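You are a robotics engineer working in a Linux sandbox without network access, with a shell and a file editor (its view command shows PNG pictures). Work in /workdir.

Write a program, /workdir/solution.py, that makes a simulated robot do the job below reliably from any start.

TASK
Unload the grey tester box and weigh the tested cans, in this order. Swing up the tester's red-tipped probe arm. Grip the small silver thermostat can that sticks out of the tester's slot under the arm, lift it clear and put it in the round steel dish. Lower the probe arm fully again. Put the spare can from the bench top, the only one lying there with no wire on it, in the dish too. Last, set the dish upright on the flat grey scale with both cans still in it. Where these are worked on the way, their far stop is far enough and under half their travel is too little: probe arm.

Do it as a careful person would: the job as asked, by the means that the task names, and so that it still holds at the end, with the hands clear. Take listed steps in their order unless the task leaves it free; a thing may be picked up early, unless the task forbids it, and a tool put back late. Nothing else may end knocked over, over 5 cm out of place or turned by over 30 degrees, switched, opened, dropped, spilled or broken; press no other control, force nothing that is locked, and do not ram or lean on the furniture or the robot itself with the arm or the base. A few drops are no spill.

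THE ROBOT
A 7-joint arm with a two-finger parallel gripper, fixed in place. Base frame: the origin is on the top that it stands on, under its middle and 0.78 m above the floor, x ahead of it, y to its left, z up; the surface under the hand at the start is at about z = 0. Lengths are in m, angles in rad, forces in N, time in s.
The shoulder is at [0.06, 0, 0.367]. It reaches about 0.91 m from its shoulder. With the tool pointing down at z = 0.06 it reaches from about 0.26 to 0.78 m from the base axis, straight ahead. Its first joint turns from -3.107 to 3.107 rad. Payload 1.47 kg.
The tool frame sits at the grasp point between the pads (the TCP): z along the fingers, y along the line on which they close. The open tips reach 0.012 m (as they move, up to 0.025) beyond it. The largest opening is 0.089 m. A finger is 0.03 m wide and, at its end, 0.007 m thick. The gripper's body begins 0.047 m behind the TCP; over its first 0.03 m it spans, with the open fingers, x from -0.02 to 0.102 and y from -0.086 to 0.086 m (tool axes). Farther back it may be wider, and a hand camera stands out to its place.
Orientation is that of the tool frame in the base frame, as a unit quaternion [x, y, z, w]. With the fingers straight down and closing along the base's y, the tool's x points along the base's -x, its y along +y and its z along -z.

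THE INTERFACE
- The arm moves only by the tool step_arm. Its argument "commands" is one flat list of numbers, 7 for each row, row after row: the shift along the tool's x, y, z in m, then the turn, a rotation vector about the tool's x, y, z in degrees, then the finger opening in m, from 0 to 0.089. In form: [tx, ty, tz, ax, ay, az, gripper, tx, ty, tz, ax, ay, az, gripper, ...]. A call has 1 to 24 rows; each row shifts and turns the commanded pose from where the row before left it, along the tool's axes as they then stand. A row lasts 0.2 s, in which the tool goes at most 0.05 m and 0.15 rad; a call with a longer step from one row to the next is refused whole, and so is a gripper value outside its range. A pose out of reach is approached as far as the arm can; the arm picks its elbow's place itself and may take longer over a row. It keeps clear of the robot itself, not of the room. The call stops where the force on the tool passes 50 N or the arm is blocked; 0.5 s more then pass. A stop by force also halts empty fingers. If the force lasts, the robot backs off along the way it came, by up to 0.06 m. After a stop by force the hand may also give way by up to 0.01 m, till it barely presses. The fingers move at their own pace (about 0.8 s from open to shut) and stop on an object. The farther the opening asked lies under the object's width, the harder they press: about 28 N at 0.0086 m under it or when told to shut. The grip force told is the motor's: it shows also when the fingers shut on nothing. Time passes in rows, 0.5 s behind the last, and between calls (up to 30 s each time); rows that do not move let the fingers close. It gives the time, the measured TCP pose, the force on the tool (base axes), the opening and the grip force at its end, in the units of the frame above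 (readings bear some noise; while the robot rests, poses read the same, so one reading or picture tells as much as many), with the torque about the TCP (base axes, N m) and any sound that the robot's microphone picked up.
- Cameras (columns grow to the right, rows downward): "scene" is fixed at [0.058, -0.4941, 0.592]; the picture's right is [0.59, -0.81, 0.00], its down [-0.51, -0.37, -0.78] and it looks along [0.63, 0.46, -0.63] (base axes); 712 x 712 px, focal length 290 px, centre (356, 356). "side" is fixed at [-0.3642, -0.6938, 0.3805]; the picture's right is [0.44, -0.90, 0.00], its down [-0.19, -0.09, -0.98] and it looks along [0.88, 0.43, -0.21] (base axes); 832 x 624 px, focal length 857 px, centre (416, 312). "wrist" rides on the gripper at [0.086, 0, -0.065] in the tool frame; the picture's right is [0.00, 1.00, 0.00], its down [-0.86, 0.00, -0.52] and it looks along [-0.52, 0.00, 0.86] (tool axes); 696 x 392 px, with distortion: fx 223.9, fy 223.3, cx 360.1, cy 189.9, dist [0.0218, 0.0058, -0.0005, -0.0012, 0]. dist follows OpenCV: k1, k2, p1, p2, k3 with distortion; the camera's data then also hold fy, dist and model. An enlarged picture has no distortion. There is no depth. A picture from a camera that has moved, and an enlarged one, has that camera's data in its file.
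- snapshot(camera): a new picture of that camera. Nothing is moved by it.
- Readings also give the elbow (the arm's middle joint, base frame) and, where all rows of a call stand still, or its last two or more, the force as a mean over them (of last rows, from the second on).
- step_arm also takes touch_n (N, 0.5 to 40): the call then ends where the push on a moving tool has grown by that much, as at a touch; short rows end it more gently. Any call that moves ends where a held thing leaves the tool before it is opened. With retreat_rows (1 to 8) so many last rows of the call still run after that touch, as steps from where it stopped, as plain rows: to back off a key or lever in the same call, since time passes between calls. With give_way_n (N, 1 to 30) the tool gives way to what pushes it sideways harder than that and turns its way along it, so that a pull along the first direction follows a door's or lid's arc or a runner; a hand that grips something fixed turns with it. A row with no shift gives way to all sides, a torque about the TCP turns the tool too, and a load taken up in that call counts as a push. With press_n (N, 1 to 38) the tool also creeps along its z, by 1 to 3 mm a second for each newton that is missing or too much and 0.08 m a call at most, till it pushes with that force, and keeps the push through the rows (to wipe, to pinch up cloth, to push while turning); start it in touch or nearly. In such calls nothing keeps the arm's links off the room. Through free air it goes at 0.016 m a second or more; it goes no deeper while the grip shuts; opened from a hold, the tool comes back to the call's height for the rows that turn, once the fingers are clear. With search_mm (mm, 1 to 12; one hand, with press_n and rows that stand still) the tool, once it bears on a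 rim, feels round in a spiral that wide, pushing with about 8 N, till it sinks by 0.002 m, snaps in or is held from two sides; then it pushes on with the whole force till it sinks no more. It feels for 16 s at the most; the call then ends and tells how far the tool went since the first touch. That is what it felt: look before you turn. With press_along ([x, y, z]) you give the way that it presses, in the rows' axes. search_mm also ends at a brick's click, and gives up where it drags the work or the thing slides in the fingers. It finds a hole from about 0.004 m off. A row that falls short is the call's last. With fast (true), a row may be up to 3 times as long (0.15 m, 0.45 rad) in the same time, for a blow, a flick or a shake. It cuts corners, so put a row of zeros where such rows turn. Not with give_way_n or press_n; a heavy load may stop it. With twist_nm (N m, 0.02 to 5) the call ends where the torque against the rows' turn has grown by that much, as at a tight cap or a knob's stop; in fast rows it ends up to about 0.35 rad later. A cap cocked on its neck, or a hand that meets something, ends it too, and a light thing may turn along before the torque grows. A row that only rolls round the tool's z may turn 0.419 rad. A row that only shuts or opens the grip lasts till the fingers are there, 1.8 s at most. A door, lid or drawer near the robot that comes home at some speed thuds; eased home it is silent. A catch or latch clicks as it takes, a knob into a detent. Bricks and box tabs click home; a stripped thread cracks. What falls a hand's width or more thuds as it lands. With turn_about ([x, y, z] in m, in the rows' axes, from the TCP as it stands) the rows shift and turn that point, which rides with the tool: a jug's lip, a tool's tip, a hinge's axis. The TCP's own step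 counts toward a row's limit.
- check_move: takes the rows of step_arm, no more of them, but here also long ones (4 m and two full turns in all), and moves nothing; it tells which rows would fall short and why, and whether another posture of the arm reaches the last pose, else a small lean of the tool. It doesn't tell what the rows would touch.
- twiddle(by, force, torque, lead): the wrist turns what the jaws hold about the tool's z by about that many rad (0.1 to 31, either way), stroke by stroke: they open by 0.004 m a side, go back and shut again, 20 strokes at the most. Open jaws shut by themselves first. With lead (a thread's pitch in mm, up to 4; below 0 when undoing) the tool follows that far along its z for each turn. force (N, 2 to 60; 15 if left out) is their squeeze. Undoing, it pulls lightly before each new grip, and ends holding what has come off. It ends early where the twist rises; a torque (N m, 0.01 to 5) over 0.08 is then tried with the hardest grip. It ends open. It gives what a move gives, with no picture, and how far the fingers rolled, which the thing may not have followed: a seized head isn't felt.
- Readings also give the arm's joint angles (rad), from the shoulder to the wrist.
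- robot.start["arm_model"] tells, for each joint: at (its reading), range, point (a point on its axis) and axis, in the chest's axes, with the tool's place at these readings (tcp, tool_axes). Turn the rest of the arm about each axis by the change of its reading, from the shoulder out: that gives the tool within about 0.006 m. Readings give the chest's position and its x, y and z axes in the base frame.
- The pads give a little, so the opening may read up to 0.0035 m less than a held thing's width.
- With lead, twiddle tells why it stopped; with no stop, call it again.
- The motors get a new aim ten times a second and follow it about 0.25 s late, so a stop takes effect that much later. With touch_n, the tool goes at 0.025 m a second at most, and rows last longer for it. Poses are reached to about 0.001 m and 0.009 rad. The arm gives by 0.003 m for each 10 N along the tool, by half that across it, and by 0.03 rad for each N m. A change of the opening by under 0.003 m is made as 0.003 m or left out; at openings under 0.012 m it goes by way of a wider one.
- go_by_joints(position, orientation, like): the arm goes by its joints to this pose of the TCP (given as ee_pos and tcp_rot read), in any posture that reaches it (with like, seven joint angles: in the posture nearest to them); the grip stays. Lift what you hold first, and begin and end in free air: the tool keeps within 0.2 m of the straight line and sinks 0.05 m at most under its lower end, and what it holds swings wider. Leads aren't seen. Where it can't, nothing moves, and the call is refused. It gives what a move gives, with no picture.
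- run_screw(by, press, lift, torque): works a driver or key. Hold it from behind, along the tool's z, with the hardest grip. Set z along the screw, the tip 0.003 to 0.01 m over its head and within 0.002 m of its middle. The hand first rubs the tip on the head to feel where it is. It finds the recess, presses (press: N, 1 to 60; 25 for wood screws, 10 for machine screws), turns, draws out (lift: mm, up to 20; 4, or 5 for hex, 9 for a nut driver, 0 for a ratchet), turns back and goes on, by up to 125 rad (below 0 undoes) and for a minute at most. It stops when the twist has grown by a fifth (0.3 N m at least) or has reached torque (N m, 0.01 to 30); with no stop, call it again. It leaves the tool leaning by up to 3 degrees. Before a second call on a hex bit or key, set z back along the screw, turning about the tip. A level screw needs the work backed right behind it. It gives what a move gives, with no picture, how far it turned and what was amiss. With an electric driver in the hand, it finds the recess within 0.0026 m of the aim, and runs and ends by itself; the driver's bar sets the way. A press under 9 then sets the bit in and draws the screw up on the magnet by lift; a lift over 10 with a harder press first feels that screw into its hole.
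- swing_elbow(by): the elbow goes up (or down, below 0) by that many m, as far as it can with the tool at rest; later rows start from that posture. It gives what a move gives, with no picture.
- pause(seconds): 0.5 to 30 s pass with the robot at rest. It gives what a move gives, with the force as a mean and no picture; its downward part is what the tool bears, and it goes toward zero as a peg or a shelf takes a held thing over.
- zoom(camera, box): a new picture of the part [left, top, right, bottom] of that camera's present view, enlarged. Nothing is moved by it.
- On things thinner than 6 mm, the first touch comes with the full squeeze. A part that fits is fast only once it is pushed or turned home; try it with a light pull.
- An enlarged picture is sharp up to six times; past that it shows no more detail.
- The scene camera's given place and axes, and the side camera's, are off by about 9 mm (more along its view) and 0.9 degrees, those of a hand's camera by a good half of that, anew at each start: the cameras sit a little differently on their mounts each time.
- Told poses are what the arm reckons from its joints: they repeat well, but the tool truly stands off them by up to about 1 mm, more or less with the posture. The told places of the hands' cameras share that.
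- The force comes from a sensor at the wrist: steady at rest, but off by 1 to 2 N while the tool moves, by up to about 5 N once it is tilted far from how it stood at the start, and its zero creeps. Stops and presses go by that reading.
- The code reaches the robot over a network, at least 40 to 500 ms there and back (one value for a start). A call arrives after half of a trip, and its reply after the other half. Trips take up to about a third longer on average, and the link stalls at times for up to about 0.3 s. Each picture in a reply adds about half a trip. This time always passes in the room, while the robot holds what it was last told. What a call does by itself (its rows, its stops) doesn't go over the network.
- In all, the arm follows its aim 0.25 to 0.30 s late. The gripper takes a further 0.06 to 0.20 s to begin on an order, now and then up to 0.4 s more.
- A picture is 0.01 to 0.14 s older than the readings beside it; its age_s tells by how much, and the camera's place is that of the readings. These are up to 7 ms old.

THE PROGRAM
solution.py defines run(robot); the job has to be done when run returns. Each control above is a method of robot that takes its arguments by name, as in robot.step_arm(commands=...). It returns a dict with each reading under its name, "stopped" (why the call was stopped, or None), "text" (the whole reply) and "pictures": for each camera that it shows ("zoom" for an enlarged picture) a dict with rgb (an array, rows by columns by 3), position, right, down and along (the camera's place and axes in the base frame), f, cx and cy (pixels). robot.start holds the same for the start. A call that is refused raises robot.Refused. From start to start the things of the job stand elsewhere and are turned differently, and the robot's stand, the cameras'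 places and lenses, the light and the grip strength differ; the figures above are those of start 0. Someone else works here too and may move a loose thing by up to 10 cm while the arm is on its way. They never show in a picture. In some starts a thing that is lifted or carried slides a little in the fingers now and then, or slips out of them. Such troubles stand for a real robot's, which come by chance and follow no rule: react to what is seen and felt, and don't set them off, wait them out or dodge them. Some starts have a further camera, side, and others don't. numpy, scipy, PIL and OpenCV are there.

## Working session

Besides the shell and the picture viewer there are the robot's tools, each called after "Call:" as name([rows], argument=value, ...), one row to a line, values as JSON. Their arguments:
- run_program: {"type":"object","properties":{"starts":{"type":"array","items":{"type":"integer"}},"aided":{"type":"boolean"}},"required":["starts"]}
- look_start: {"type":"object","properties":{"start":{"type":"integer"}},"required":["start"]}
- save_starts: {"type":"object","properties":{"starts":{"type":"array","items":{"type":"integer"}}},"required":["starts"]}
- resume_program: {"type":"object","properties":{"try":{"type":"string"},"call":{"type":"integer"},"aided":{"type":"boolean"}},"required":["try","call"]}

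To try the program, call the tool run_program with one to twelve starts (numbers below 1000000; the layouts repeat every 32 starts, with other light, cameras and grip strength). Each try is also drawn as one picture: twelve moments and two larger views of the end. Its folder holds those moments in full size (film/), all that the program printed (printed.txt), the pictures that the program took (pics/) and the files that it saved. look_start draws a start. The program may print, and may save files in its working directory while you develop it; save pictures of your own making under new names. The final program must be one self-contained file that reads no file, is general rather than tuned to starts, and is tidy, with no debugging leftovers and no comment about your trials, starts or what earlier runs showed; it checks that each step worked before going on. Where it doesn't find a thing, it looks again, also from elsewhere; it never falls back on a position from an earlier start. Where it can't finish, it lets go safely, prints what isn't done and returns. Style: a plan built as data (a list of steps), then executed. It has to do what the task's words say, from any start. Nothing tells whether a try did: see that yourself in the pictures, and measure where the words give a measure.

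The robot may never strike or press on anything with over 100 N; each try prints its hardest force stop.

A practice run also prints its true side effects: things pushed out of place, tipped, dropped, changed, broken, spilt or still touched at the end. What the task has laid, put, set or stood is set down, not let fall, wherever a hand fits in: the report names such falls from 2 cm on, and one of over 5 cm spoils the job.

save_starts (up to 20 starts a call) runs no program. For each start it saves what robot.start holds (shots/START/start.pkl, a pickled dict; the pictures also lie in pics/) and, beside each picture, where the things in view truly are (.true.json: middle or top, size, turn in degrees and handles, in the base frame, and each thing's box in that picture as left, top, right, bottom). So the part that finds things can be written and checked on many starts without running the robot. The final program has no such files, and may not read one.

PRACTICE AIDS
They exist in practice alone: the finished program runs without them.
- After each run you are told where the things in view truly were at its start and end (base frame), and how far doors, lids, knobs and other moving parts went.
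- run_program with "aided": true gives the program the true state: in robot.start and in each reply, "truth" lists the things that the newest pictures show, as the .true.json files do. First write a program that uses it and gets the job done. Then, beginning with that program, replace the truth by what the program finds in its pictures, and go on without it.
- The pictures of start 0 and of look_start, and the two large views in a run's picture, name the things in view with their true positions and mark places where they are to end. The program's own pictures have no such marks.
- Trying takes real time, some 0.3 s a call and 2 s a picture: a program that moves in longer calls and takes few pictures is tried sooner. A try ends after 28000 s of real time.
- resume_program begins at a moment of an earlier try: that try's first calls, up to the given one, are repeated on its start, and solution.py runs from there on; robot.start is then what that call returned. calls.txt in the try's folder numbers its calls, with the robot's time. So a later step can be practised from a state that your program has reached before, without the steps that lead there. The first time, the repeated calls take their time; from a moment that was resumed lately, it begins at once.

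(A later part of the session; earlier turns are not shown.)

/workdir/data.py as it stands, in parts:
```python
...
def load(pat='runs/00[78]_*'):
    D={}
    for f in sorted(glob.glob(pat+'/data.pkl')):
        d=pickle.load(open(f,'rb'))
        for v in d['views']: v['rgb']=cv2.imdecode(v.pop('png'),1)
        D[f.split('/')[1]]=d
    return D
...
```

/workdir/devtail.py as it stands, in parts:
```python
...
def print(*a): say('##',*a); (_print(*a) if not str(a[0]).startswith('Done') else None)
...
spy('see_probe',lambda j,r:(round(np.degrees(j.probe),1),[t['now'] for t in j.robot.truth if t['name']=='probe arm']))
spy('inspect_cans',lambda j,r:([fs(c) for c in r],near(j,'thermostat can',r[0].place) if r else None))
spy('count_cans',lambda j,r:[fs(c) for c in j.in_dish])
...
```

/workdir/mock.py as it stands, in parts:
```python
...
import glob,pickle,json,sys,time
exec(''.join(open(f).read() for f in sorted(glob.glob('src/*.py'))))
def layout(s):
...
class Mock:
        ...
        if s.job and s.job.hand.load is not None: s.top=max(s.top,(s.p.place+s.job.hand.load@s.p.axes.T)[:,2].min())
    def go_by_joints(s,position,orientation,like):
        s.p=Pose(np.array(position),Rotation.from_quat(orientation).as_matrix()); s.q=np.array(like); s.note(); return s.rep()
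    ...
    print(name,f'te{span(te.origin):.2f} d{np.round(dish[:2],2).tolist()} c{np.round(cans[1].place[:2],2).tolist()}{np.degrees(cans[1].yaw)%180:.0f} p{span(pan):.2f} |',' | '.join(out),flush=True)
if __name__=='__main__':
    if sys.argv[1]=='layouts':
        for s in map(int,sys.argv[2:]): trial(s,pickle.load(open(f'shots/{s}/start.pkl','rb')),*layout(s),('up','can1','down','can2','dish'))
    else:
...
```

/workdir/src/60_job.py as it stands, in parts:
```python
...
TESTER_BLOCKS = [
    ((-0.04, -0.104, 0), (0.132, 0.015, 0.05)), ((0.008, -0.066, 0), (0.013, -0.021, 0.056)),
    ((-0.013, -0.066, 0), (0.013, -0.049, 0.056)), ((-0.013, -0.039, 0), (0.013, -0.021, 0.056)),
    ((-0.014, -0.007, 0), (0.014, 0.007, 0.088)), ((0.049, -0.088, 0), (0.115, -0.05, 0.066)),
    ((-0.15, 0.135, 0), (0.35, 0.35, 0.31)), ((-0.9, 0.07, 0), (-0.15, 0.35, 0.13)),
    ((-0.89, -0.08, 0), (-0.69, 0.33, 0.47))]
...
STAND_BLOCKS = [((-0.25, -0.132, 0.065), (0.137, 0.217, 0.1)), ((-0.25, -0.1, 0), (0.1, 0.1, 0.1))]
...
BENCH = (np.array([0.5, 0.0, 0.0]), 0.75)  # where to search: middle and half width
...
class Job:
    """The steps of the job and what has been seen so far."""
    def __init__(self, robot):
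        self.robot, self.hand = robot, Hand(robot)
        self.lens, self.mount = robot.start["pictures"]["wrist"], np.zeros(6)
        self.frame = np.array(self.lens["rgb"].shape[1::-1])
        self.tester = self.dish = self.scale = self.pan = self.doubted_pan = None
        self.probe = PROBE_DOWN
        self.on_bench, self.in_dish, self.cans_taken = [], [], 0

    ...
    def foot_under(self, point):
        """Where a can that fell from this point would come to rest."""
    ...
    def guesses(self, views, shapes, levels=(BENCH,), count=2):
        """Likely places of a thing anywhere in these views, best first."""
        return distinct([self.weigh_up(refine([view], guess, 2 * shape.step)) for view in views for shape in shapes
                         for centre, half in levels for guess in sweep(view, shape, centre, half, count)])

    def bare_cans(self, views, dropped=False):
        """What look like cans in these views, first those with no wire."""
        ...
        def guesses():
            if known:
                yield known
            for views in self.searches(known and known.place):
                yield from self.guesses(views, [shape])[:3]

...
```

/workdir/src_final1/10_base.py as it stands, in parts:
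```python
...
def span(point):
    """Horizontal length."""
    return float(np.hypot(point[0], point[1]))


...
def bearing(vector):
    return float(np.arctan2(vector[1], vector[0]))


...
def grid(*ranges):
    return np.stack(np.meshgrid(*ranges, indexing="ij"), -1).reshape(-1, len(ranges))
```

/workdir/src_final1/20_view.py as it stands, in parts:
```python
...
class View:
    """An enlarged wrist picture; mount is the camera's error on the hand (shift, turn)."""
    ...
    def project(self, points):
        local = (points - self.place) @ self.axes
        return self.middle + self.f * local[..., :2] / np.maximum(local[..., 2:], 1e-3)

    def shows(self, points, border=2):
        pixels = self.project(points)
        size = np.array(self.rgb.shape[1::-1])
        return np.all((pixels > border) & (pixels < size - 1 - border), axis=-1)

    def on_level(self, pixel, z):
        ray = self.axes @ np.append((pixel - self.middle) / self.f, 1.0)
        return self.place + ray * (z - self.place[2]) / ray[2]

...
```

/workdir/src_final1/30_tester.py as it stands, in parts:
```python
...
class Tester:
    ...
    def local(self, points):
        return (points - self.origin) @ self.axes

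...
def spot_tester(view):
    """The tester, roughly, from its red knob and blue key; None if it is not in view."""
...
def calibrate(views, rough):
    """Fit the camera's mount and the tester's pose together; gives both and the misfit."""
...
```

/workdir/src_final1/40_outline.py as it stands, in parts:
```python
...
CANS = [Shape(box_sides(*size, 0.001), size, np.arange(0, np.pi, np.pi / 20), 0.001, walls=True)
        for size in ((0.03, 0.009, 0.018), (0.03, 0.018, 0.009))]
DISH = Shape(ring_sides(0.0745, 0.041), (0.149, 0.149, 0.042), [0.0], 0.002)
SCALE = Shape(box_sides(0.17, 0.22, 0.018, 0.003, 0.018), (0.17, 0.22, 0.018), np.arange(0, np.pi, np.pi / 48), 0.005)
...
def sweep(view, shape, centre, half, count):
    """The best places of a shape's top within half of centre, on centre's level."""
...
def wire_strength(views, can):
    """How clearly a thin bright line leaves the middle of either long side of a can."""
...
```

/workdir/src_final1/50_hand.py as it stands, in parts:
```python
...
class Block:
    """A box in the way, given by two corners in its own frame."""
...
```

View /workdir/shots/24/pics/000_scene.png

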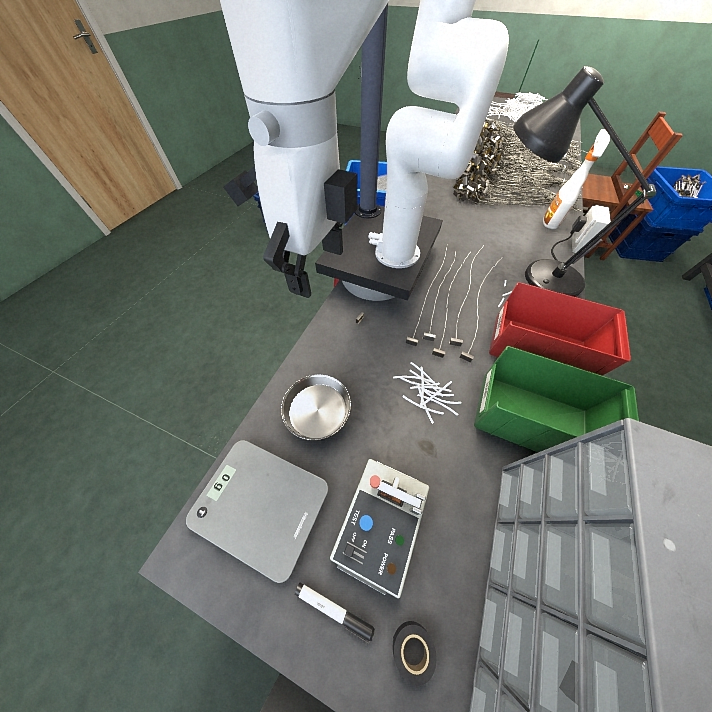

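View /workdir/shots/24/pics/000_side.png

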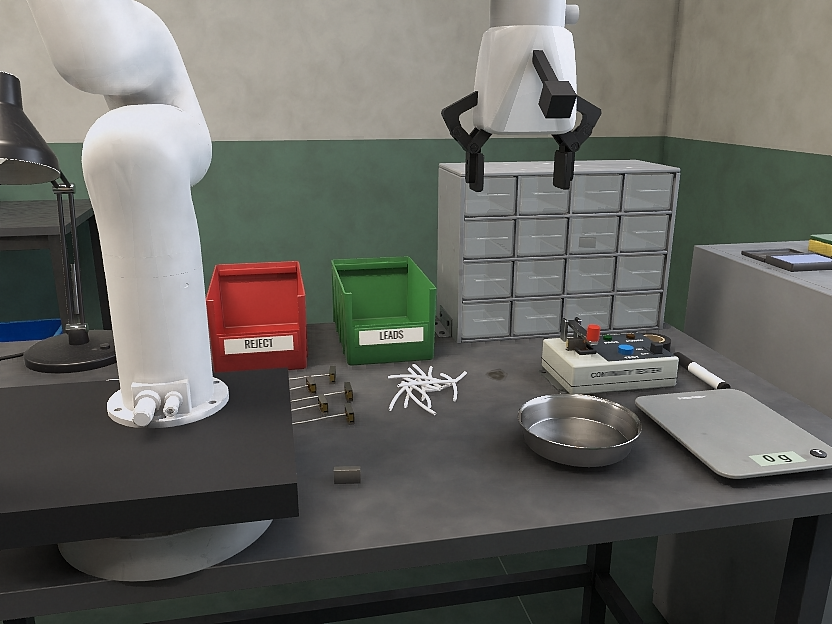

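```bash
cd /workdir && cat > t10.py <<'EOF'
import mock
from mock import *
for s in range(32):
    te,c,dish,pan,sy=layout(s)
    st=pickle.load(open(f'shots/{s}/start.pkl','rb'))
    b=te.local(np.zeros(3))
    print(s,f'yaw{np.degrees(te.yaw):.0f} base_in_tester',np.round(b[:2],2),'te r%.2f b%.2f'%(span(te.origin),bearing(te.origin)),'spare',np.round(c[-1].place[:2],3),'r%.2f b%.2f'%(span(c[-1].place),bearing(c[-1].place)),'loc',np.round(te.local(c[-1].place)[:2],2),'dish r%.2f b%.2f'%(span(dish),bearing(dish)),'pan r%.2f b%.2f'%(span(pan),bearing(pan)),len(c),np.round(st['ee_pos'],2))
EOF
python3 t10.py
```

```text
0 yaw-45 base_in_tester [-0.73 -0.25] te r0.77 b-0.45 spare [ 0.248 -0.127] r0.28 b-0.47 loc [-0.46 -0.16] dish r0.65 b-0.72 pan r0.84 b-0.78 2 [0.39 0.07 0.38]
1 yaw-0 base_in_tester [-0.62 -0.3 ] te r0.69 b0.45 spare [ 0.455 -0.079] r0.46 b-0.17 loc [-0.17 -0.38] dish r0.34 b0.07 pan r0.74 b0.07 2 [0.46 0.03 0.31]
2 yaw-45 base_in_tester [-0.63 -0.25] te r0.67 b-0.41 spare [ 0.178 -0.165] r0.24 b-0.75 loc [-0.38 -0.24] dish r0.54 b-0.90 pan r0.72 b-0.78 2 [ 0.22 -0.3   0.39]
3 yaw-0 base_in_tester [-0.52 -0.3 ] te r0.60 b0.52 spare [0.201 0.092] r0.22 b0.43 loc [-0.32 -0.21] dish r0.36 b0.07 pan r0.71 b0.07 2 [0.44 0.08 0.39]
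4 yaw-0 base_in_tester [-0.78 -0.3 ] te r0.83 b0.37 spare [ 0.371 -0.026] r0.37 b-0.07 loc [-0.4  -0.32] dish r0.60 b-0.02 pan r0.85 b0.06 2 [ 0.46 -0.02  0.39]
5 yaw-0 base_in_tester [-0.52 -0.25] te r0.58 b0.44 spare [0.336 0.114] r0.35 b0.33 loc [-0.19 -0.14] dish r0.36 b-0.04 pan r0.67 b-0.08 2 [ 0.45 -0.02  0.3 ]
6 yaw-0 base_in_tester [-0.62 -0.25] te r0.67 b0.38 spare [0.24  0.046] r0.24 b0.19 loc [-0.38 -0.2 ] dish r0.50 b-0.10 pan r0.73 b0.00 2 [0.15 0.02 0.19]
7 yaw-0 base_in_tester [-0.57 -0.25] te r0.63 b0.41 spare [ 0.31  -0.063] r0.32 b-0.20 loc [-0.26 -0.31] dish r0.56 b-0.00 pan r0.76 b0.00 2 [ 0.45 -0.09  0.31]
8 yaw-0 base_in_tester [-0.78 -0.3 ] te r0.83 b0.37 spare [0.695 0.144] r0.71 b0.20 loc [-0.08 -0.16] dish r0.60 b-0.07 pan r0.88 b0.06 2 [0.46 0.27 0.31]
9 yaw-0 base_in_tester [-0.57 -0.3 ] te r0.65 b0.48 spare [0.266 0.013] r0.27 b0.05 loc [-0.31 -0.29] dish r0.47 b-0.03 pan r0.72 b0.00 2 [ 0.47 -0.23  0.39]
10 yaw-0 base_in_tester [-0.57 -0.3 ] te r0.65 b0.48 spare [0.384 0.114] r0.40 b0.29 loc [-0.19 -0.18] dish r0.55 b-0.06 pan r0.76 b0.07 2 [0.45 0.12 0.32]
11 yaw-0 base_in_tester [-0.52 -0.3 ] te r0.60 b0.52 spare [0.535 0.13 ] r0.55 b0.24 loc [ 0.01 -0.17] dish r0.30 b-0.11 pan r0.68 b0.14 2 [0.5  0.01 0.3 ]
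12 yaw-0 base_in_tester [-0.62 -0.3 ] te r0.69 b0.45 spare [ 0.348 -0.066] r0.35 b-0.19 loc [-0.28 -0.36] dish r0.54 b0.06 pan r0.77 b0.01 2 [ 0.48 -0.24  0.3 ]
13 yaw-0 base_in_tester [-0.52 -0.25] te r0.58 b0.44 spare [0.226 0.093] r0.24 b0.39 loc [-0.3  -0.16] dish r0.50 b-0.15 pan r0.71 b0.00 2 [0.32 0.28 0.3 ]
14 yaw-0 base_in_tester [-0.52 -0.25] te r0.58 b0.44 spare [ 0.267 -0.092] r0.28 b-0.33 loc [-0.26 -0.34] dish r0.43 b-0.13 pan r0.67 b0.07 2 [ 0.43 -0.17  0.36]
15 yaw-0 base_in_tester [-0.57 -0.3 ] te r0.65 b0.48 spare [ 0.342 -0.047] r0.35 b-0.14 loc [-0.23 -0.35] dish r0.52 b0.20 pan r0.72 b0.11 2 [0.48 0.03 0.36]
16 yaw-0 base_in_tester [-0.57 -0.3 ] te r0.65 b0.48 spare [ 0.407 -0.083] r0.42 b-0.20 loc [-0.17 -0.38] dish r0.47 b0.10 pan r0.66 b0.08 2 [0.28 0.35 0.33]
17 yaw-0 base_in_tester [-0.57 -0.3 ] te r0.65 b0.48 spare [0.276 0.081] r0.29 b0.29 loc [-0.3  -0.22] dish r0.45 b-0.03 pan r0.67 b0.08 2 [ 0.43 -0.24  0.4 ]
18 yaw-0 base_in_tester [-0.57 -0.25] te r0.63 b0.41 spare [ 0.51  -0.136] r0.53 b-0.26 loc [-0.06 -0.38] dish r0.50 b0.07 pan r0.72 b-0.07 2 [0.4  0.23 0.36]
19 yaw-0 base_in_tester [-0.52 -0.25] te r0.58 b0.44 spare [0.421 0.083] r0.43 b0.19 loc [-0.1  -0.17] dish r0.44 b-0.05 pan r0.67 b0.07 2 [0.37 0.14 0.38]
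20 yaw-0 base_in_tester [-0.57 -0.25] te r0.63 b0.41 spare [ 0.521 -0.128] r0.54 b-0.24 loc [-0.05 -0.38] dish r0.36 b-0.24 pan r0.69 b0.00 2 [ 0.42 -0.19  0.32]
21 yaw-0 base_in_tester [-0.62 -0.3 ] te r0.69 b0.45 spare [0.375 0.105] r0.39 b0.27 loc [-0.25 -0.19] dish r0.46 b-0.06 pan r0.78 b0.13 2 [ 0.43 -0.19  0.37]
22 yaw-0 base_in_tester [-0.57 -0.3 ] te r0.65 b0.48 spare [0.385 0.154] r0.41 b0.38 loc [-0.19 -0.14] dish r0.32 b0.01 pan r0.76 b0.07 2 [0.45 0.15 0.33]
23 yaw-0 base_in_tester [-0.57 -0.3 ] te r0.65 b0.48 spare [ 0.283 -0.008] r0.28 b-0.03 loc [-0.29 -0.31] dish r0.55 b0.10 pan r0.76 b0.07 2 [0.32 0.29 0.34]
24 yaw-90 base_in_tester [-0.58 -0.3 ] te r0.65 b-1.09 spare [ 0.026 -0.189] r0.19 b-1.43 loc [-0.39 -0.27] dish r0.48 b-1.47 pan r0.69 b-1.49 2 [ 0.04 -0.39  0.34]
25 yaw-45 base_in_tester [-0.73 -0.25] te r0.77 b-0.45 spare [ 0.211 -0.155] r0.26 b-0.63 loc [-0.47 -0.21] dish r0.44 b-0.83 pan r0.84 b-0.78 2 [ 0.2  -0.46  0.31]
26 yaw-0 base_in_tester [-0.62 -0.3 ] te r0.69 b0.45 spare [0.322 0.107] r0.34 b0.32 loc [-0.3  -0.19] dish r0.60 b0.07 pan r0.80 b0.07 2 [0.23 0.41 0.34]
27 yaw-0 base_in_tester [-0.57 -0.25] te r0.63 b0.41 spare [0.341 0.042] r0.34 b0.12 loc [-0.23 -0.21] dish r0.49 b-0.13 pan r0.68 b0.00 2 [0.45 0.1  0.29]
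28 yaw-0 base_in_tester [-0.57 -0.25] te r0.63 b0.41 spare [0.565 0.112] r0.58 b0.20 loc [-0.01 -0.14] dish r0.44 b0.00 pan r0.76 b0.00 2 [ 0.44 -0.13  0.32]
29 yaw-0 base_in_tester [-0.57 -0.3 ] te r0.65 b0.48 spare [0.299 0.131] r0.33 b0.41 loc [-0.28 -0.17] dish r0.39 b-0.05 pan r0.65 b0.08 2 [0.29 0.44 0.33]
30 yaw45 base_in_tester [-0.73 -0.25] te r0.77 b1.12 spare [0.255 0.136] r0.29 b0.49 loc [-0.45 -0.33] dish r0.62 b0.84 pan r0.87 b0.73 2 [-0.07  0.49  0.36]
31 yaw-0 base_in_tester [-0.57 -0.3 ] te r0.65 b0.48 spare [0.303 0.03 ] r0.30 b0.10 loc [-0.27 -0.27] dish r0.45 b0.23 pan r0.66 b0.08 2 [0.27 0.32 0.33]
```

```bash
cd /workdir && cat > t11.py <<'EOF'
import mock
from mock import *
ims=[]
def proj(pic,P):
    L=(P-np.array(pic['position']))@np.column_stack([pic['right'],pic['down'],pic['along']])
    return np.array([pic['cx'],pic['cy']])+pic['f']*L[:,:2]/L[:,2:],L[:,2]
def box(im,pic,b,col):
    C=grid([-1,1],[-1,1],[-1,1])*b.half@b.axes.T+b.middle
    for i in range(8):
        for j in range(i):
            if bin(i^j).count('1')==1:
                p,d=proj(pic,np.linspace(C[i],C[j],30)); p=p[d>.05]
                if len(p)>1: cv2.polylines(im,[np.round(p).astype(np.int32)],False,col,1,cv2.LINE_AA)
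for s in map(int,sys.argv[2:]):
    te,c,dish,pan,sy=layout(s); st=pickle.load(open(f'shots/{s}/start.pkl','rb'))
    pic=st['pictures'].get(sys.argv[1])
    if pic is None: print(s,'none'); continue
    im=np.ascontiguousarray(pic['rgb'][...,::-1])
    for c_ in STAND_BLOCKS: box(im,pic,Block(*c_),(0,255,255))
    for c_ in TESTER_BLOCKS[6:]: box(im,pic,Block(*c_,te.origin,te.axes),(255,0,255))
    cv2.putText(im,str(s),(10,30),0,1,(0,0,255),2)
    ims.append(cv2.resize(im,(700,700*im.shape[0]//im.shape[1])))
while len(ims)%2: ims.append(ims[0]*0)
cv2.imwrite('v/a.jpg',np.vstack([np.hstack(ims[i:i+2]) for i in range(0,len(ims),2)]))
EOF
python3 t11.py scene 24 25 30 1
```

```text
(no output)
```

View /workdir/v/a.jpg

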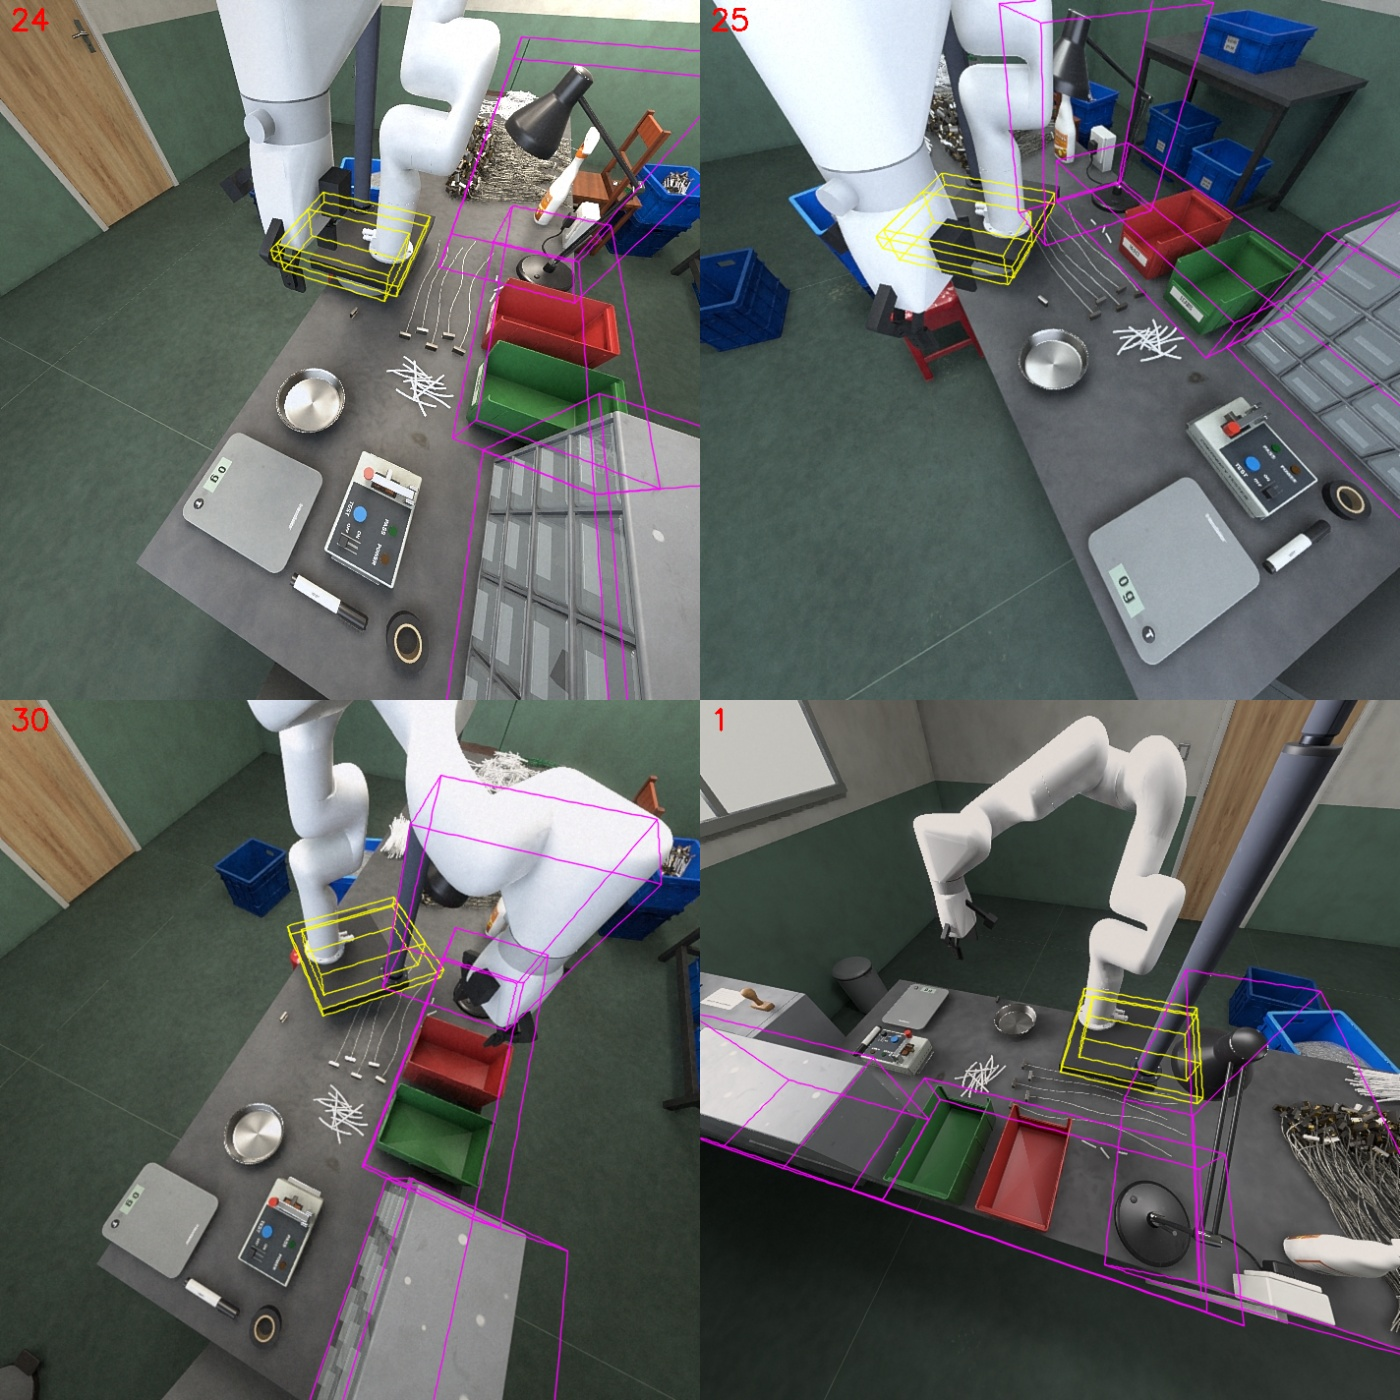

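```bash
cd /workdir && cat > t12.py <<'EOF'
import mock
from mock import *
import os
d='runs/032_start24/pics'
def pic(n):
    j=json.load(open(f'{d}/{n:03d}_zoom.json')); j['rgb']=cv2.imread(f'{d}/{n:03d}_zoom.png')[...,::-1]; return j
ns=sorted(int(f.split('_')[0]) for f in os.listdir(d) if f.endswith('zoom.png'))
if __name__=='__main__':
    can=np.array([.026,-.189,.009]); ims=[]
    for n in ns:
        if n>345: break
        v=View(pic(n),np.zeros(6)); 
        print(n,np.round(v.place,2),np.round(v.on_level(np.array(v.rgb.shape[1::-1])/2,0),2),'f%.0f'%v.f,bool(v.shows(can)),np.round(v.project(can)))
        if v.shows(can) and len(ims)<8:
            im=np.ascontiguousarray(pic(n)['rgb'][...,::-1]); cv2.circle(im,tuple(v.project(can).astype(int)),25,(0,0,255),1); cv2.putText(im,str(n),(10,30),0,1,(0,0,255),2); ims.append(cv2.resize(im,(696,392)))
    while len(ims)%2: ims.append(ims[0]*0)
    cv2.imwrite('v/a.jpg',np.vstack([np.hstack(ims[i:i+2]) for i in range(0,len(ims),2)]))
EOF
python3 t12.py
```

```text
7 [0.68 0.07 0.62] [0.67 0.07 0.  ] f384 False [441. 535.]
12 [ 0.6  -0.36  0.62] [ 0.59 -0.36  0.  ] f384 False [421. 500.]
17 [ 0.21 -0.51  0.4 ] [ 0.26 -0.62  0.  ] f791 False [ 443. 1133.]
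22 [ 0.17 -0.55  0.27] [ 0.28 -0.62  0.  ] f532 False [1927.  773.]
27 [ 0.23 -0.56  0.29] [ 0.26 -0.61  0.  ] f530 False [ 431. 1015.]
31 [ 0.27 -0.51  0.27] [ 0.25 -0.63  0.  ] f530 False [-745.  882.]
37 [ 0.08 -0.41  0.42] [ 0.05 -0.26  0.  ] f384 True [355. 256.]
45 [ 0.24 -0.41  0.33] [ 0.28 -0.65  0.  ] f564 False [ 332. 1286.]
68 [ 0.24 -0.41  0.33] [ 0.28 -0.65  0.  ] f564 False [ 330. 1296.]
75 [ 0.34 -0.24  0.3 ] [ 0.23 -0.11  0.  ] f498 True [570. 352.]
80 [ 0.39 -0.15  0.3 ] [ 0.22 -0.13  0.  ] f498 True [489. 349.]
84 [ 0.34 -0.24  0.4 ] [ 0.24 -0.13  0.  ] f384 True [487. 311.]
89 [ 0.39 -0.15  0.4 ] [ 0.24 -0.13  0.  ] f384 True [445. 322.]
95 [ 0.01 -0.48  0.3 ] [ 0.05 -0.48  0.  ] f435 False [366. 550.]
99 [ 0.08 -0.47  0.3 ] [ 0.04 -0.48  0.  ] f435 False [309. 551.]
104 [ 0.22 -0.58  0.32] [ 0.26 -0.56  0.  ] f860 False [ 522. 1113.]
108 [ 0.29 -0.55  0.32] [ 0.25 -0.57  0.  ] f868 False [ 390. 1104.]
115 [ 0.25 -0.56  0.24] [ 0.25 -0.57  0.  ] f957 False [1269. 1701.]
139 [ 0.03 -0.51  0.19] [ 0.05 -0.47  0.  ] f380 False [402. 767.]
151 [ 0.01 -0.48  0.3 ] [ 0.05 -0.48  0.  ] f435 False [367. 552.]
156 [ 0.08 -0.47  0.3 ] [ 0.04 -0.48  0.  ] f435 False [311. 552.]
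162 [ 0.24 -0.41  0.33] [ 0.28 -0.66  0.  ] f564 False [ 329. 1296.]
184 [ 0.24 -0.41  0.33] [ 0.28 -0.66  0.  ] f568 False [ 329. 1307.]
189 [ 0.01 -0.48  0.3 ] [ 0.05 -0.48  0.  ] f435 False [369. 550.]
193 [ 0.08 -0.47  0.3 ] [ 0.04 -0.48  0.  ] f435 False [311. 553.]
198 [ 0.24 -0.35  0.27] [ 0.18 -0.2   0.  ] f985 False [683. 492.]
202 [ 0.32 -0.28  0.27] [ 0.18 -0.21  0.  ] f985 False [576. 488.]
207 [ 0.24 -0.35  0.4 ] [ 0.18 -0.21  0.  ] f384 True [447. 287.]
211 [ 0.31 -0.28  0.4 ] [ 0.18 -0.21  0.  ] f384 True [420. 296.]
216 [ 0.24 -0.35  0.27] [ 0.18 -0.2   0.  ] f985 False [682. 492.]
220 [ 0.31 -0.28  0.27] [ 0.18 -0.21  0.  ] f989 False [576. 490.]
224 [ 0.29 -0.3   0.27] [ 0.26 -0.21  0.  ] f909 False [727. 681.]
229 [ 0.35 -0.23  0.27] [ 0.26 -0.21  0.  ] f905 False [592. 658.]
233 [ 0.34 -0.25  0.27] [ 0.33 -0.2   0.  ] f877 False [784. 863.]
237 [ 0.38 -0.18  0.27] [ 0.32 -0.2   0.  ] f877 False [625. 831.]
242 [ 0.34 -0.24  0.27] [ 0.29 -0.16  0.  ] f914 False [783. 720.]
246 [ 0.38 -0.17  0.27] [ 0.29 -0.16  0.  ] f914 False [630. 697.]
251 [ 0.08 -0.41  0.42] [ 0.05 -0.26  0.  ] f384 True [355. 254.]
256 [ 0.24 -0.35  0.27] [ 0.18 -0.2   0.  ] f985 False [683. 491.]
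260 [ 0.31 -0.28  0.27] [ 0.18 -0.21  0.  ] f985 False [576. 490.]
264 [ 0.29 -0.3   0.27] [ 0.22 -0.17  0.  ] f974 False [749. 543.]
268 [ 0.36 -0.22  0.27] [ 0.22 -0.17  0.  ] f983 False [619. 539.]
273 [ 0.34 -0.24  0.27] [ 0.29 -0.16  0.  ] f914 False [777. 722.]
277 [ 0.39 -0.17  0.27] [ 0.29 -0.16  0.  ] f914 False [629. 699.]
281 [ 0.23 -0.35  0.27] [ 0.18 -0.21  0.  ] f974 False [669. 501.]
285 [ 0.31 -0.29  0.27] [ 0.18 -0.21  0.  ] f977 False [564. 498.]
291 [ 0.2  -0.67  0.45] [ 0.2  -0.67  0.  ] f384 False [366. 551.]
295 [ 0.2  -0.54  0.45] [ 0.2  -0.53  0.  ] f384 False [378. 481.]
299 [ 0.2  -0.4   0.45] [ 0.2  -0.39  0.  ] f384 False [395. 404.]
303 [ 0.25 -0.33  0.45] [ 0.2  -0.26  0.  ] f384 True [419. 320.]
308 [ 0.   -0.42  0.29] [ 0.04 -0.17  0.  ] f1138 True [391. 172.]
312 [ 0.15 -0.39  0.29] [ 0.02 -0.17  0.  ] f1138 True [365. 174.]
316 [ 0.21 -0.6   0.32] [ 0.25 -0.58  0.  ] f868 False [ 507. 1141.]
320 [ 0.28 -0.57  0.32] [ 0.24 -0.59  0.  ] f860 False [ 385. 1112.]
325 [ 0.21 -0.58  0.32] [ 0.25 -0.56  0.  ] f860 False [ 515. 1109.]
329 [ 0.28 -0.55  0.32] [ 0.24 -0.57  0.  ] f868 False [ 389. 1099.]
333 [ 0.21 -0.36  0.27] [ 0.23 -0.32  0.  ] f877 False [636. 797.]
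337 [ 0.27 -0.32  0.27] [ 0.22 -0.32  0.  ] f868 False [514. 780.]
343 [ 0.1  -0.54  0.55] [ 0.1  -0.53  0.  ] f384 False [352. 420.]
```

View /workdir/v/a.jpg

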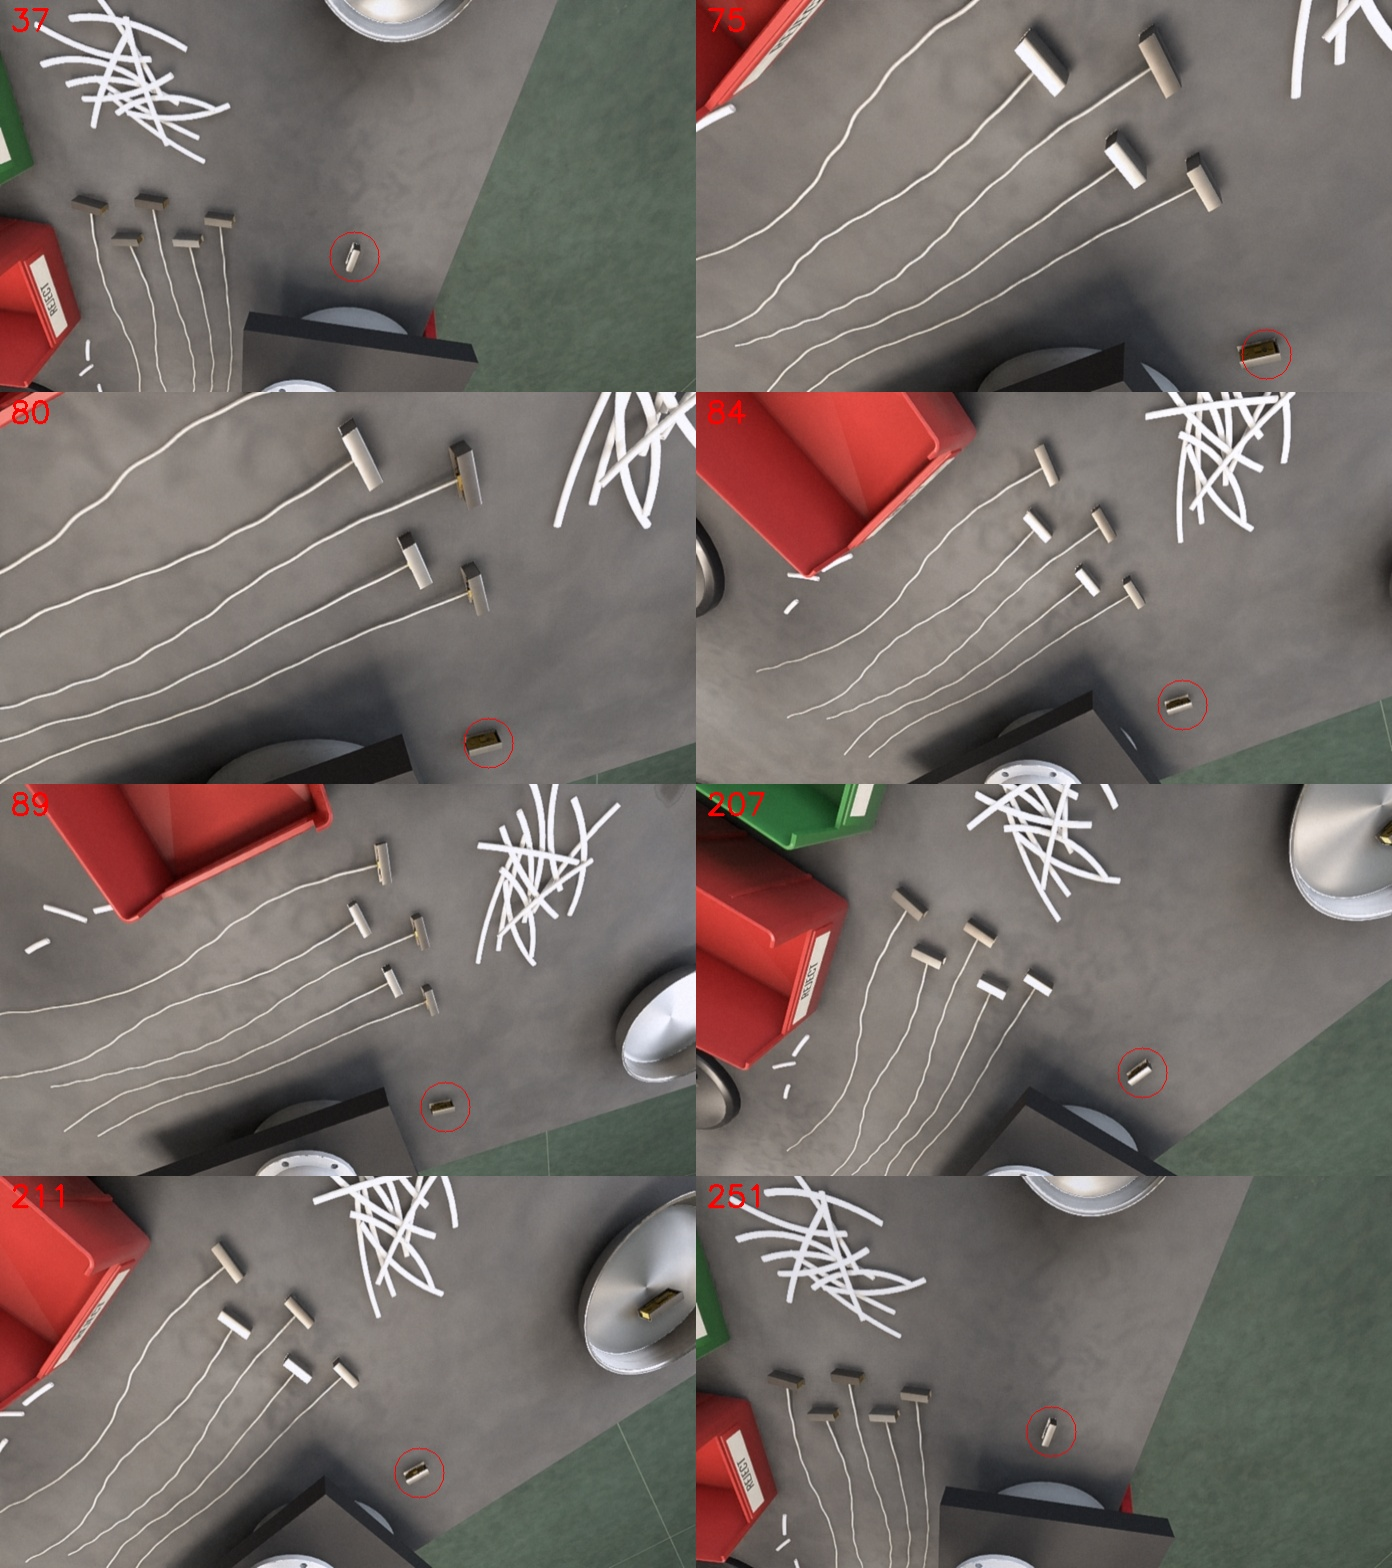

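```bash
cd /workdir && cat > t13.py <<'EOF'
from t12 import *
vs=[View(pic(n),np.zeros(6)) for n in (17,22,27,31)]
te=spot_tester(vs[0]); mount,te,mis=calibrate(vs,te); print(mount,te.origin,te.yaw,mis)
st=pickle.load(open('shots/24/start.pkl','rb')); j=Job(Mock(st)); j.tester=te; j.mount=mount
import importlib
ns_={}
exec(''.join(open(f).read() for f in sorted(glob.glob('src/*.py'))),ns_)
refine_=ns_['refine']; mock.refine=refine_
can=np.array([.026,-.189,0])
fs=lambda f:f"{np.round(f.place*1000).tolist()} {np.degrees(f.yaw):.0f} h{f.shape.height} s{f.score:.2f}"
print([ (t['centre'],t['yaw']) for t in json.load(open('shots/24/pics/000_scene.true.json')) if t['name']=='thermostat can'] if isinstance(json.load(open('shots/24/pics/000_scene.true.json')),list) else layout(24)[1][1][1:])
for n in (37,75,80,84,89,207,211,251,303,308,312):
    v=View(pic(n),mount)
    for sh in CANS:
        g=sweep(v,sh,*BENCH,12); i=[k for k,x in enumerate(g) if span(x.place-can)<.02]
        loc=sweep(v,sh,can,.03,2)
        print(n,sh.height,'rank',i,[fs(g[k]) for k in i],'| local',[fs(x) for x in loc],'| ref',[fs(refine_([v],x,.002)) for x in loc[:1]],'wire %.2f'%wire_strength([v],refine_([v],loc[0],.002)) if loc else '')
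ims=[np.ascontiguousarray(pic(n)['rgb'][...,::-1]) for n in (308,312)]
cv2.imwrite('v/a.jpg',np.hstack(ims))
EOF
python3 t13.py
```

```text
[ 0.00292817  0.00205458 -0.0061725   0.00202072 -0.00094336  0.00327235] [ 0.29837706 -0.57520923  0.        ] -1.5729521725162918 0.00023233446176928663
(array([ 0.026, -0.189,  0.   ]), np.float64(-1.710422666954443), 1)
37 0.018 rank [2] ['[26.0, -188.0, 0.0] 81 h0.018 s0.71'] | local ['[26.0, -188.0, 0.0] 81 h0.018 s0.71', '[25.0, -196.0, 0.0] 81 h0.018 s0.31'] | ref ['[26.0, -189.0, 0.0] 81 h0.018 s0.77'] wire 0.00
37 0.009 rank [6] ['[30.0, -184.0, 0.0] 81 h0.009 s0.37'] | local ['[30.0, -184.0, 0.0] 81 h0.009 s0.36', '[21.0, -183.0, 0.0] 81 h0.009 s0.31'] | ref ['[30.0, -184.0, 0.0] 79 h0.009 s0.37'] wire 0.00
75 0.018 rank [4, 8] ['[26.0, -188.0, 0.0] 81 h0.018 s0.67', '[38.0, -190.0, 0.0] 90 h0.018 s0.47'] | local ['[26.0, -188.0, 0.0] 81 h0.018 s0.67', '[38.0, -190.0, 0.0] 90 h0.018 s0.47'] | ref ['[27.0, -188.0, 0.0] 82 h0.018 s0.78'] wire 0.00
75 0.009 rank [0] ['[31.0, -188.0, 0.0] 81 h0.009 s0.59'] | local ['[31.0, -188.0, 0.0] 81 h0.009 s0.59', '[43.0, -193.0, 0.0] 63 h0.009 s0.27'] | ref ['[31.0, -188.0, 0.0] 81 h0.009 s0.61'] wire 0.00
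80 0.018 rank [2, 3] ['[26.0, -188.0, 0.0] 81 h0.018 s0.66', '[40.0, -186.0, 0.0] 99 h0.018 s0.50'] | local ['[26.0, -188.0, 0.0] 81 h0.018 s0.67', '[40.0, -186.0, 0.0] 99 h0.018 s0.50'] | ref ['[27.0, -187.0, 0.0] 81 h0.018 s0.74'] wire 0.00
80 0.009 rank [0, 9] ['[29.0, -188.0, 0.0] 81 h0.009 s0.68', '[15.0, -189.0, 0.0] 99 h0.009 s0.31'] | local ['[29.0, -188.0, 0.0] 81 h0.009 s0.68', '[15.0, -189.0, 0.0] 99 h0.009 s0.31'] | ref ['[29.0, -188.0, 0.0] 83 h0.009 s0.67'] wire 0.00
84 0.018 rank [5, 11] ['[27.0, -188.0, 0.0] 81 h0.018 s0.64', '[36.0, -189.0, 0.0] 81 h0.018 s0.48'] | local ['[27.0, -188.0, 0.0] 81 h0.018 s0.64', '[36.0, -189.0, 0.0] 81 h0.018 s0.48'] | ref ['[27.0, -188.0, 0.0] 82 h0.018 s0.73'] wire 0.00
84 0.009 rank [2, 4] ['[24.0, -187.0, 0.0] 81 h0.009 s0.50', '[34.0, -189.0, 0.0] 81 h0.009 s0.46'] | local ['[24.0, -187.0, 0.0] 81 h0.009 s0.50', '[34.0, -189.0, 0.0] 81 h0.009 s0.46'] | ref ['[24.0, -187.0, 0.0] 82 h0.009 s0.54'] wire 0.00
89 0.018 rank [2, 3] ['[26.0, -188.0, 0.0] 81 h0.018 s0.65', '[37.0, -188.0, 0.0] 81 h0.018 s0.64'] | local ['[26.0, -188.0, 0.0] 81 h0.018 s0.65', '[37.0, -188.0, 0.0] 81 h0.018 s0.64'] | ref ['[27.0, -187.0, 0.0] 83 h0.018 s0.60'] wire 0.00
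89 0.009 rank [1, 2] ['[24.0, -189.0, 0.0] 81 h0.009 s0.50', '[33.0, -190.0, 0.0] 81 h0.009 s0.49'] | local ['[24.0, -189.0, 0.0] 81 h0.009 s0.50', '[33.0, -190.0, 0.0] 81 h0.009 s0.49'] | ref ['[24.0, -188.0, 0.0] 83 h0.009 s0.49'] wire 0.00
207 0.018 rank [2] ['[27.0, -188.0, 0.0] 81 h0.018 s0.73'] | local ['[27.0, -188.0, 0.0] 81 h0.018 s0.73', '[39.0, -179.0, 0.0] 171 h0.018 s0.17'] | ref ['[27.0, -189.0, 0.0] 81 h0.018 s0.76'] wire 0.00
207 0.009 rank [11] ['[26.0, -187.0, 0.0] 63 h0.009 s0.37'] | local ['[26.0, -187.0, 0.0] 63 h0.009 s0.36', '[18.0, -184.0, 0.0] 81 h0.009 s0.30'] | ref ['[26.0, -187.0, 0.0] 69 h0.009 s0.45'] wire 0.00
211 0.018 rank [7] ['[27.0, -188.0, 0.0] 81 h0.018 s0.62'] | local ['[27.0, -188.0, 0.0] 81 h0.018 s0.62', '[36.0, -191.0, 0.0] 72 h0.018 s0.45'] | ref ['[27.0, -188.0, 0.0] 81 h0.018 s0.74'] wire 0.00
211 0.009 rank [6, 8] ['[26.0, -187.0, 0.0] 72 h0.009 s0.42', '[34.0, -189.0, 0.0] 81 h0.009 s0.41'] | local ['[26.0, -187.0, 0.0] 72 h0.009 s0.42', '[34.0, -189.0, 0.0] 81 h0.009 s0.41'] | ref ['[24.0, -187.0, 0.0] 79 h0.009 s0.52'] wire 0.00
251 0.018 rank [1] ['[26.0, -188.0, 0.0] 81 h0.018 s0.73'] | local ['[26.0, -188.0, 0.0] 81 h0.018 s0.72', '[18.0, -200.0, 0.0] 0 h0.018 s0.25'] | ref ['[26.0, -188.0, 0.0] 82 h0.018 s0.80'] wire 0.00
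251 0.009 rank [7] ['[30.0, -184.0, 0.0] 81 h0.009 s0.37'] | local ['[30.0, -184.0, 0.0] 81 h0.009 s0.36', '[21.0, -183.0, 0.0] 81 h0.009 s0.33'] | ref ['[30.0, -184.0, 0.0] 81 h0.009 s0.37'] wire 0.00
303 0.018 rank [2] ['[27.0, -188.0, 0.0] 81 h0.018 s0.72'] | local ['[27.0, -188.0, 0.0] 81 h0.018 s0.72', '[39.0, -197.0, 0.0] 54 h0.018 s0.39'] | ref ['[27.0, -188.0, 0.0] 81 h0.018 s0.76'] wire 0.00
303 0.009 rank [] [] | local ['[27.0, -186.0, 0.0] 81 h0.009 s0.34', '[1.0, -190.0, 0.0] 171 h0.009 s0.15'] | ref ['[27.0, -187.0, 0.0] 78 h0.009 s0.49'] wire 0.00
308 0.018 rank [0, 1, 10] ['[26.0, -189.0, 0.0] 81 h0.018 s0.80', '[24.0, -202.0, 0.0] 81 h0.018 s0.37', '[38.0, -180.0, 0.0] 171 h0.018 s0.18'] | local ['[26.0, -189.0, 0.0] 81 h0.018 s0.80', '[24.0, -202.0, 0.0] 81 h0.018 s0.36'] | ref ['[26.0, -189.0, 0.0] 82 h0.018 s1.00'] wire 0.00
308 0.009 rank [0, 1, 2] ['[31.0, -182.0, 0.0] 81 h0.009 s0.40', '[30.0, -196.0, 0.0] 81 h0.009 s0.25', '[14.0, -204.0, 0.0] 171 h0.009 s0.25'] | local ['[31.0, -182.0, 0.0] 81 h0.009 s0.38', '[14.0, -204.0, 0.0] 171 h0.009 s0.24'] | ref ['[31.0, -182.0, 0.0] 81 h0.009 s0.43'] wire 0.00
312 0.018 rank [0, 1, 3] ['[26.0, -189.0, 0.0] 81 h0.018 s0.77', '[33.0, -205.0, 0.0] 81 h0.018 s0.41', '[18.0, -188.0, 0.0] 90 h0.018 s0.28'] | local ['[26.0, -189.0, 0.0] 81 h0.018 s0.77', '[33.0, -205.0, 0.0] 81 h0.018 s0.41'] | ref ['[26.0, -189.0, 0.0] 82 h0.018 s0.87'] wire 0.00
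312 0.009 rank [0, 1, 2, 3] ['[27.0, -183.0, 0.0] 81 h0.009 s0.34', '[34.0, -198.0, 0.0] 81 h0.009 s0.32', '[18.0, -182.0, 0.0] 90 h0.009 s0.32', '[25.0, -194.0, 0.0] 81 h0.009 s0.30'] | local ['[27.0, -183.0, 0.0] 81 h0.009 s0.33', '[34.0, -198.0, 0.0] 81 h0.009 s0.30'] | ref ['[26.0, -183.0, 0.0] 81 h0.009 s0.42'] wire 0.00
```

View /workdir/v/a.jpg

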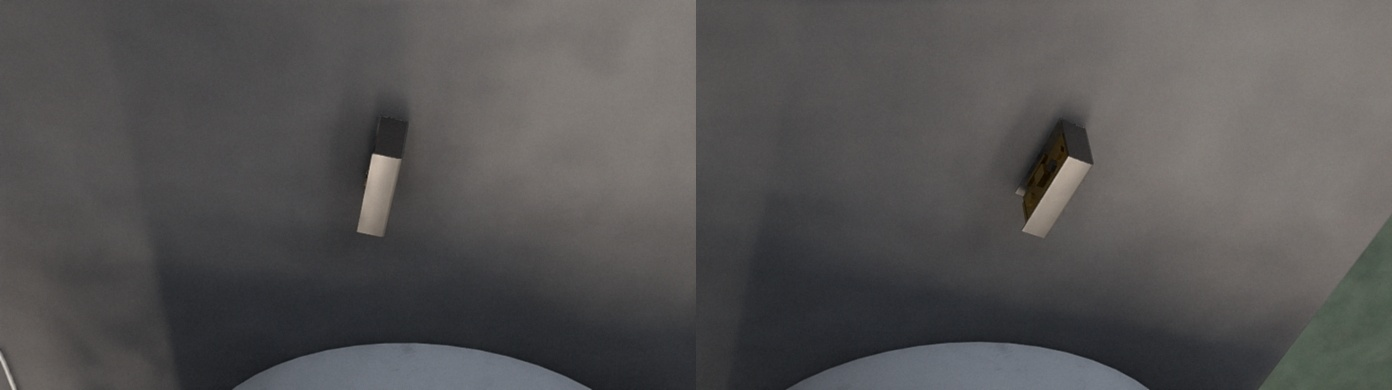

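```bash
cd /workdir && cat >> t13.py <<'EOF'
v=[View(pic(37),mount)]
print('SCALE',[fs(x) for x in j.guesses(v,[SCALE])]); print('DISH',[fs(x) for x in j.guesses(v,[DISH])])
j.scale=j.guesses(v,[SCALE])[0]; print(j.foot_under(can)); print([fs(x) for x in j.bare_cans(v)]); j.scale=None; print([fs(x) for x in j.bare_cans(v)])
EOF
python3 t13.py | tail -5; grep -h "> survey" runs/0{14,15,23,25,30}_*/log.txt | awk '{print $6,$10}' | tr '\n' ';'; grep -h "inspect_scale" runs/0{14,15,23,25,30}_*/log.txt | grep -o " s[01]\.[0-9]*" | sort | uniq -c | tr '\n' ';'
```

```text
SCALE ['[-7.0, -249.0, 0.0] -0 h0.018 s0.40', '[42.0, -55.0, 0.0] 86 h0.018 s-0.14']
DISH ['[241.0, -129.0, 0.0] 0 h0.042 s0.21', '[77.0, -4.0, 0.0] 0 h0.042 s-0.26']
[ 0.026 -0.189  0.018]
['[185.0, -209.0, 0.0] 3 h0.018 s0.80', '[222.0, -176.0, 0.0] 8 h0.018 s0.76', '[258.0, -216.0, 0.0] 2 h0.018 s0.66', '[183.0, -218.0, 0.0] 1 h0.018 s0.66']
['[26.0, -189.0, 0.0] 81 h0.018 s0.77', '[185.0, -209.0, 0.0] 3 h0.018 s0.80', '[222.0, -176.0, 0.0] 8 h0.018 s0.76', '[258.0, -216.0, 0.0] 2 h0.018 s0.66', '[183.0, -218.0, 0.0] 1 h0.018 s0.66']
s1.02 s0.78;s0.69 s0.80;s0.98 s0.85;s0.70 s0.77;s1.00 s0.80;s1.02 s0.79;s0.60 s0.76;s1.03 s0.78;s0.71 s0.76;s1.03 s0.77;s1.01 s0.83;s1.05 s0.78;s1.02 s0.75;s0.99 s0.77;s1.04 s0.76;s1.05 s0.72;s0.69 s0.72;s1.04 s0.78;s1.01 s0.74;s1.02 s0.73;s1.04 s0.74;s0.70 s0.74;s1.04 s0.77;s1.02 s0.83;s1.03 s0.81;s1.01 s0.81;s1.01 s0.82;s1.02 s0.85;s0.71 s0.78;s1.03 s0.78;s1.03 s0.76;s1.04 s0.73;s1.03 s0.75;s1.01 s0.69;s0.69 s0.78;s1.02 s0.80;s1.01 s0.76;s1.04 s0.73;s0.98 s0.83;s1.04 s0.81;s0.69 s0.84;      1  s0.65;      1  s0.87;      2  s0.91;      3  s0.92;      4  s0.94;      6  s0.95;      3  s0.96;      8  s0.97;     12  s0.98;      9  s0.99;     10  s1.00;      9  s1.01;      7  s1.02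;      8  s1.03;      3  s1.04;
```

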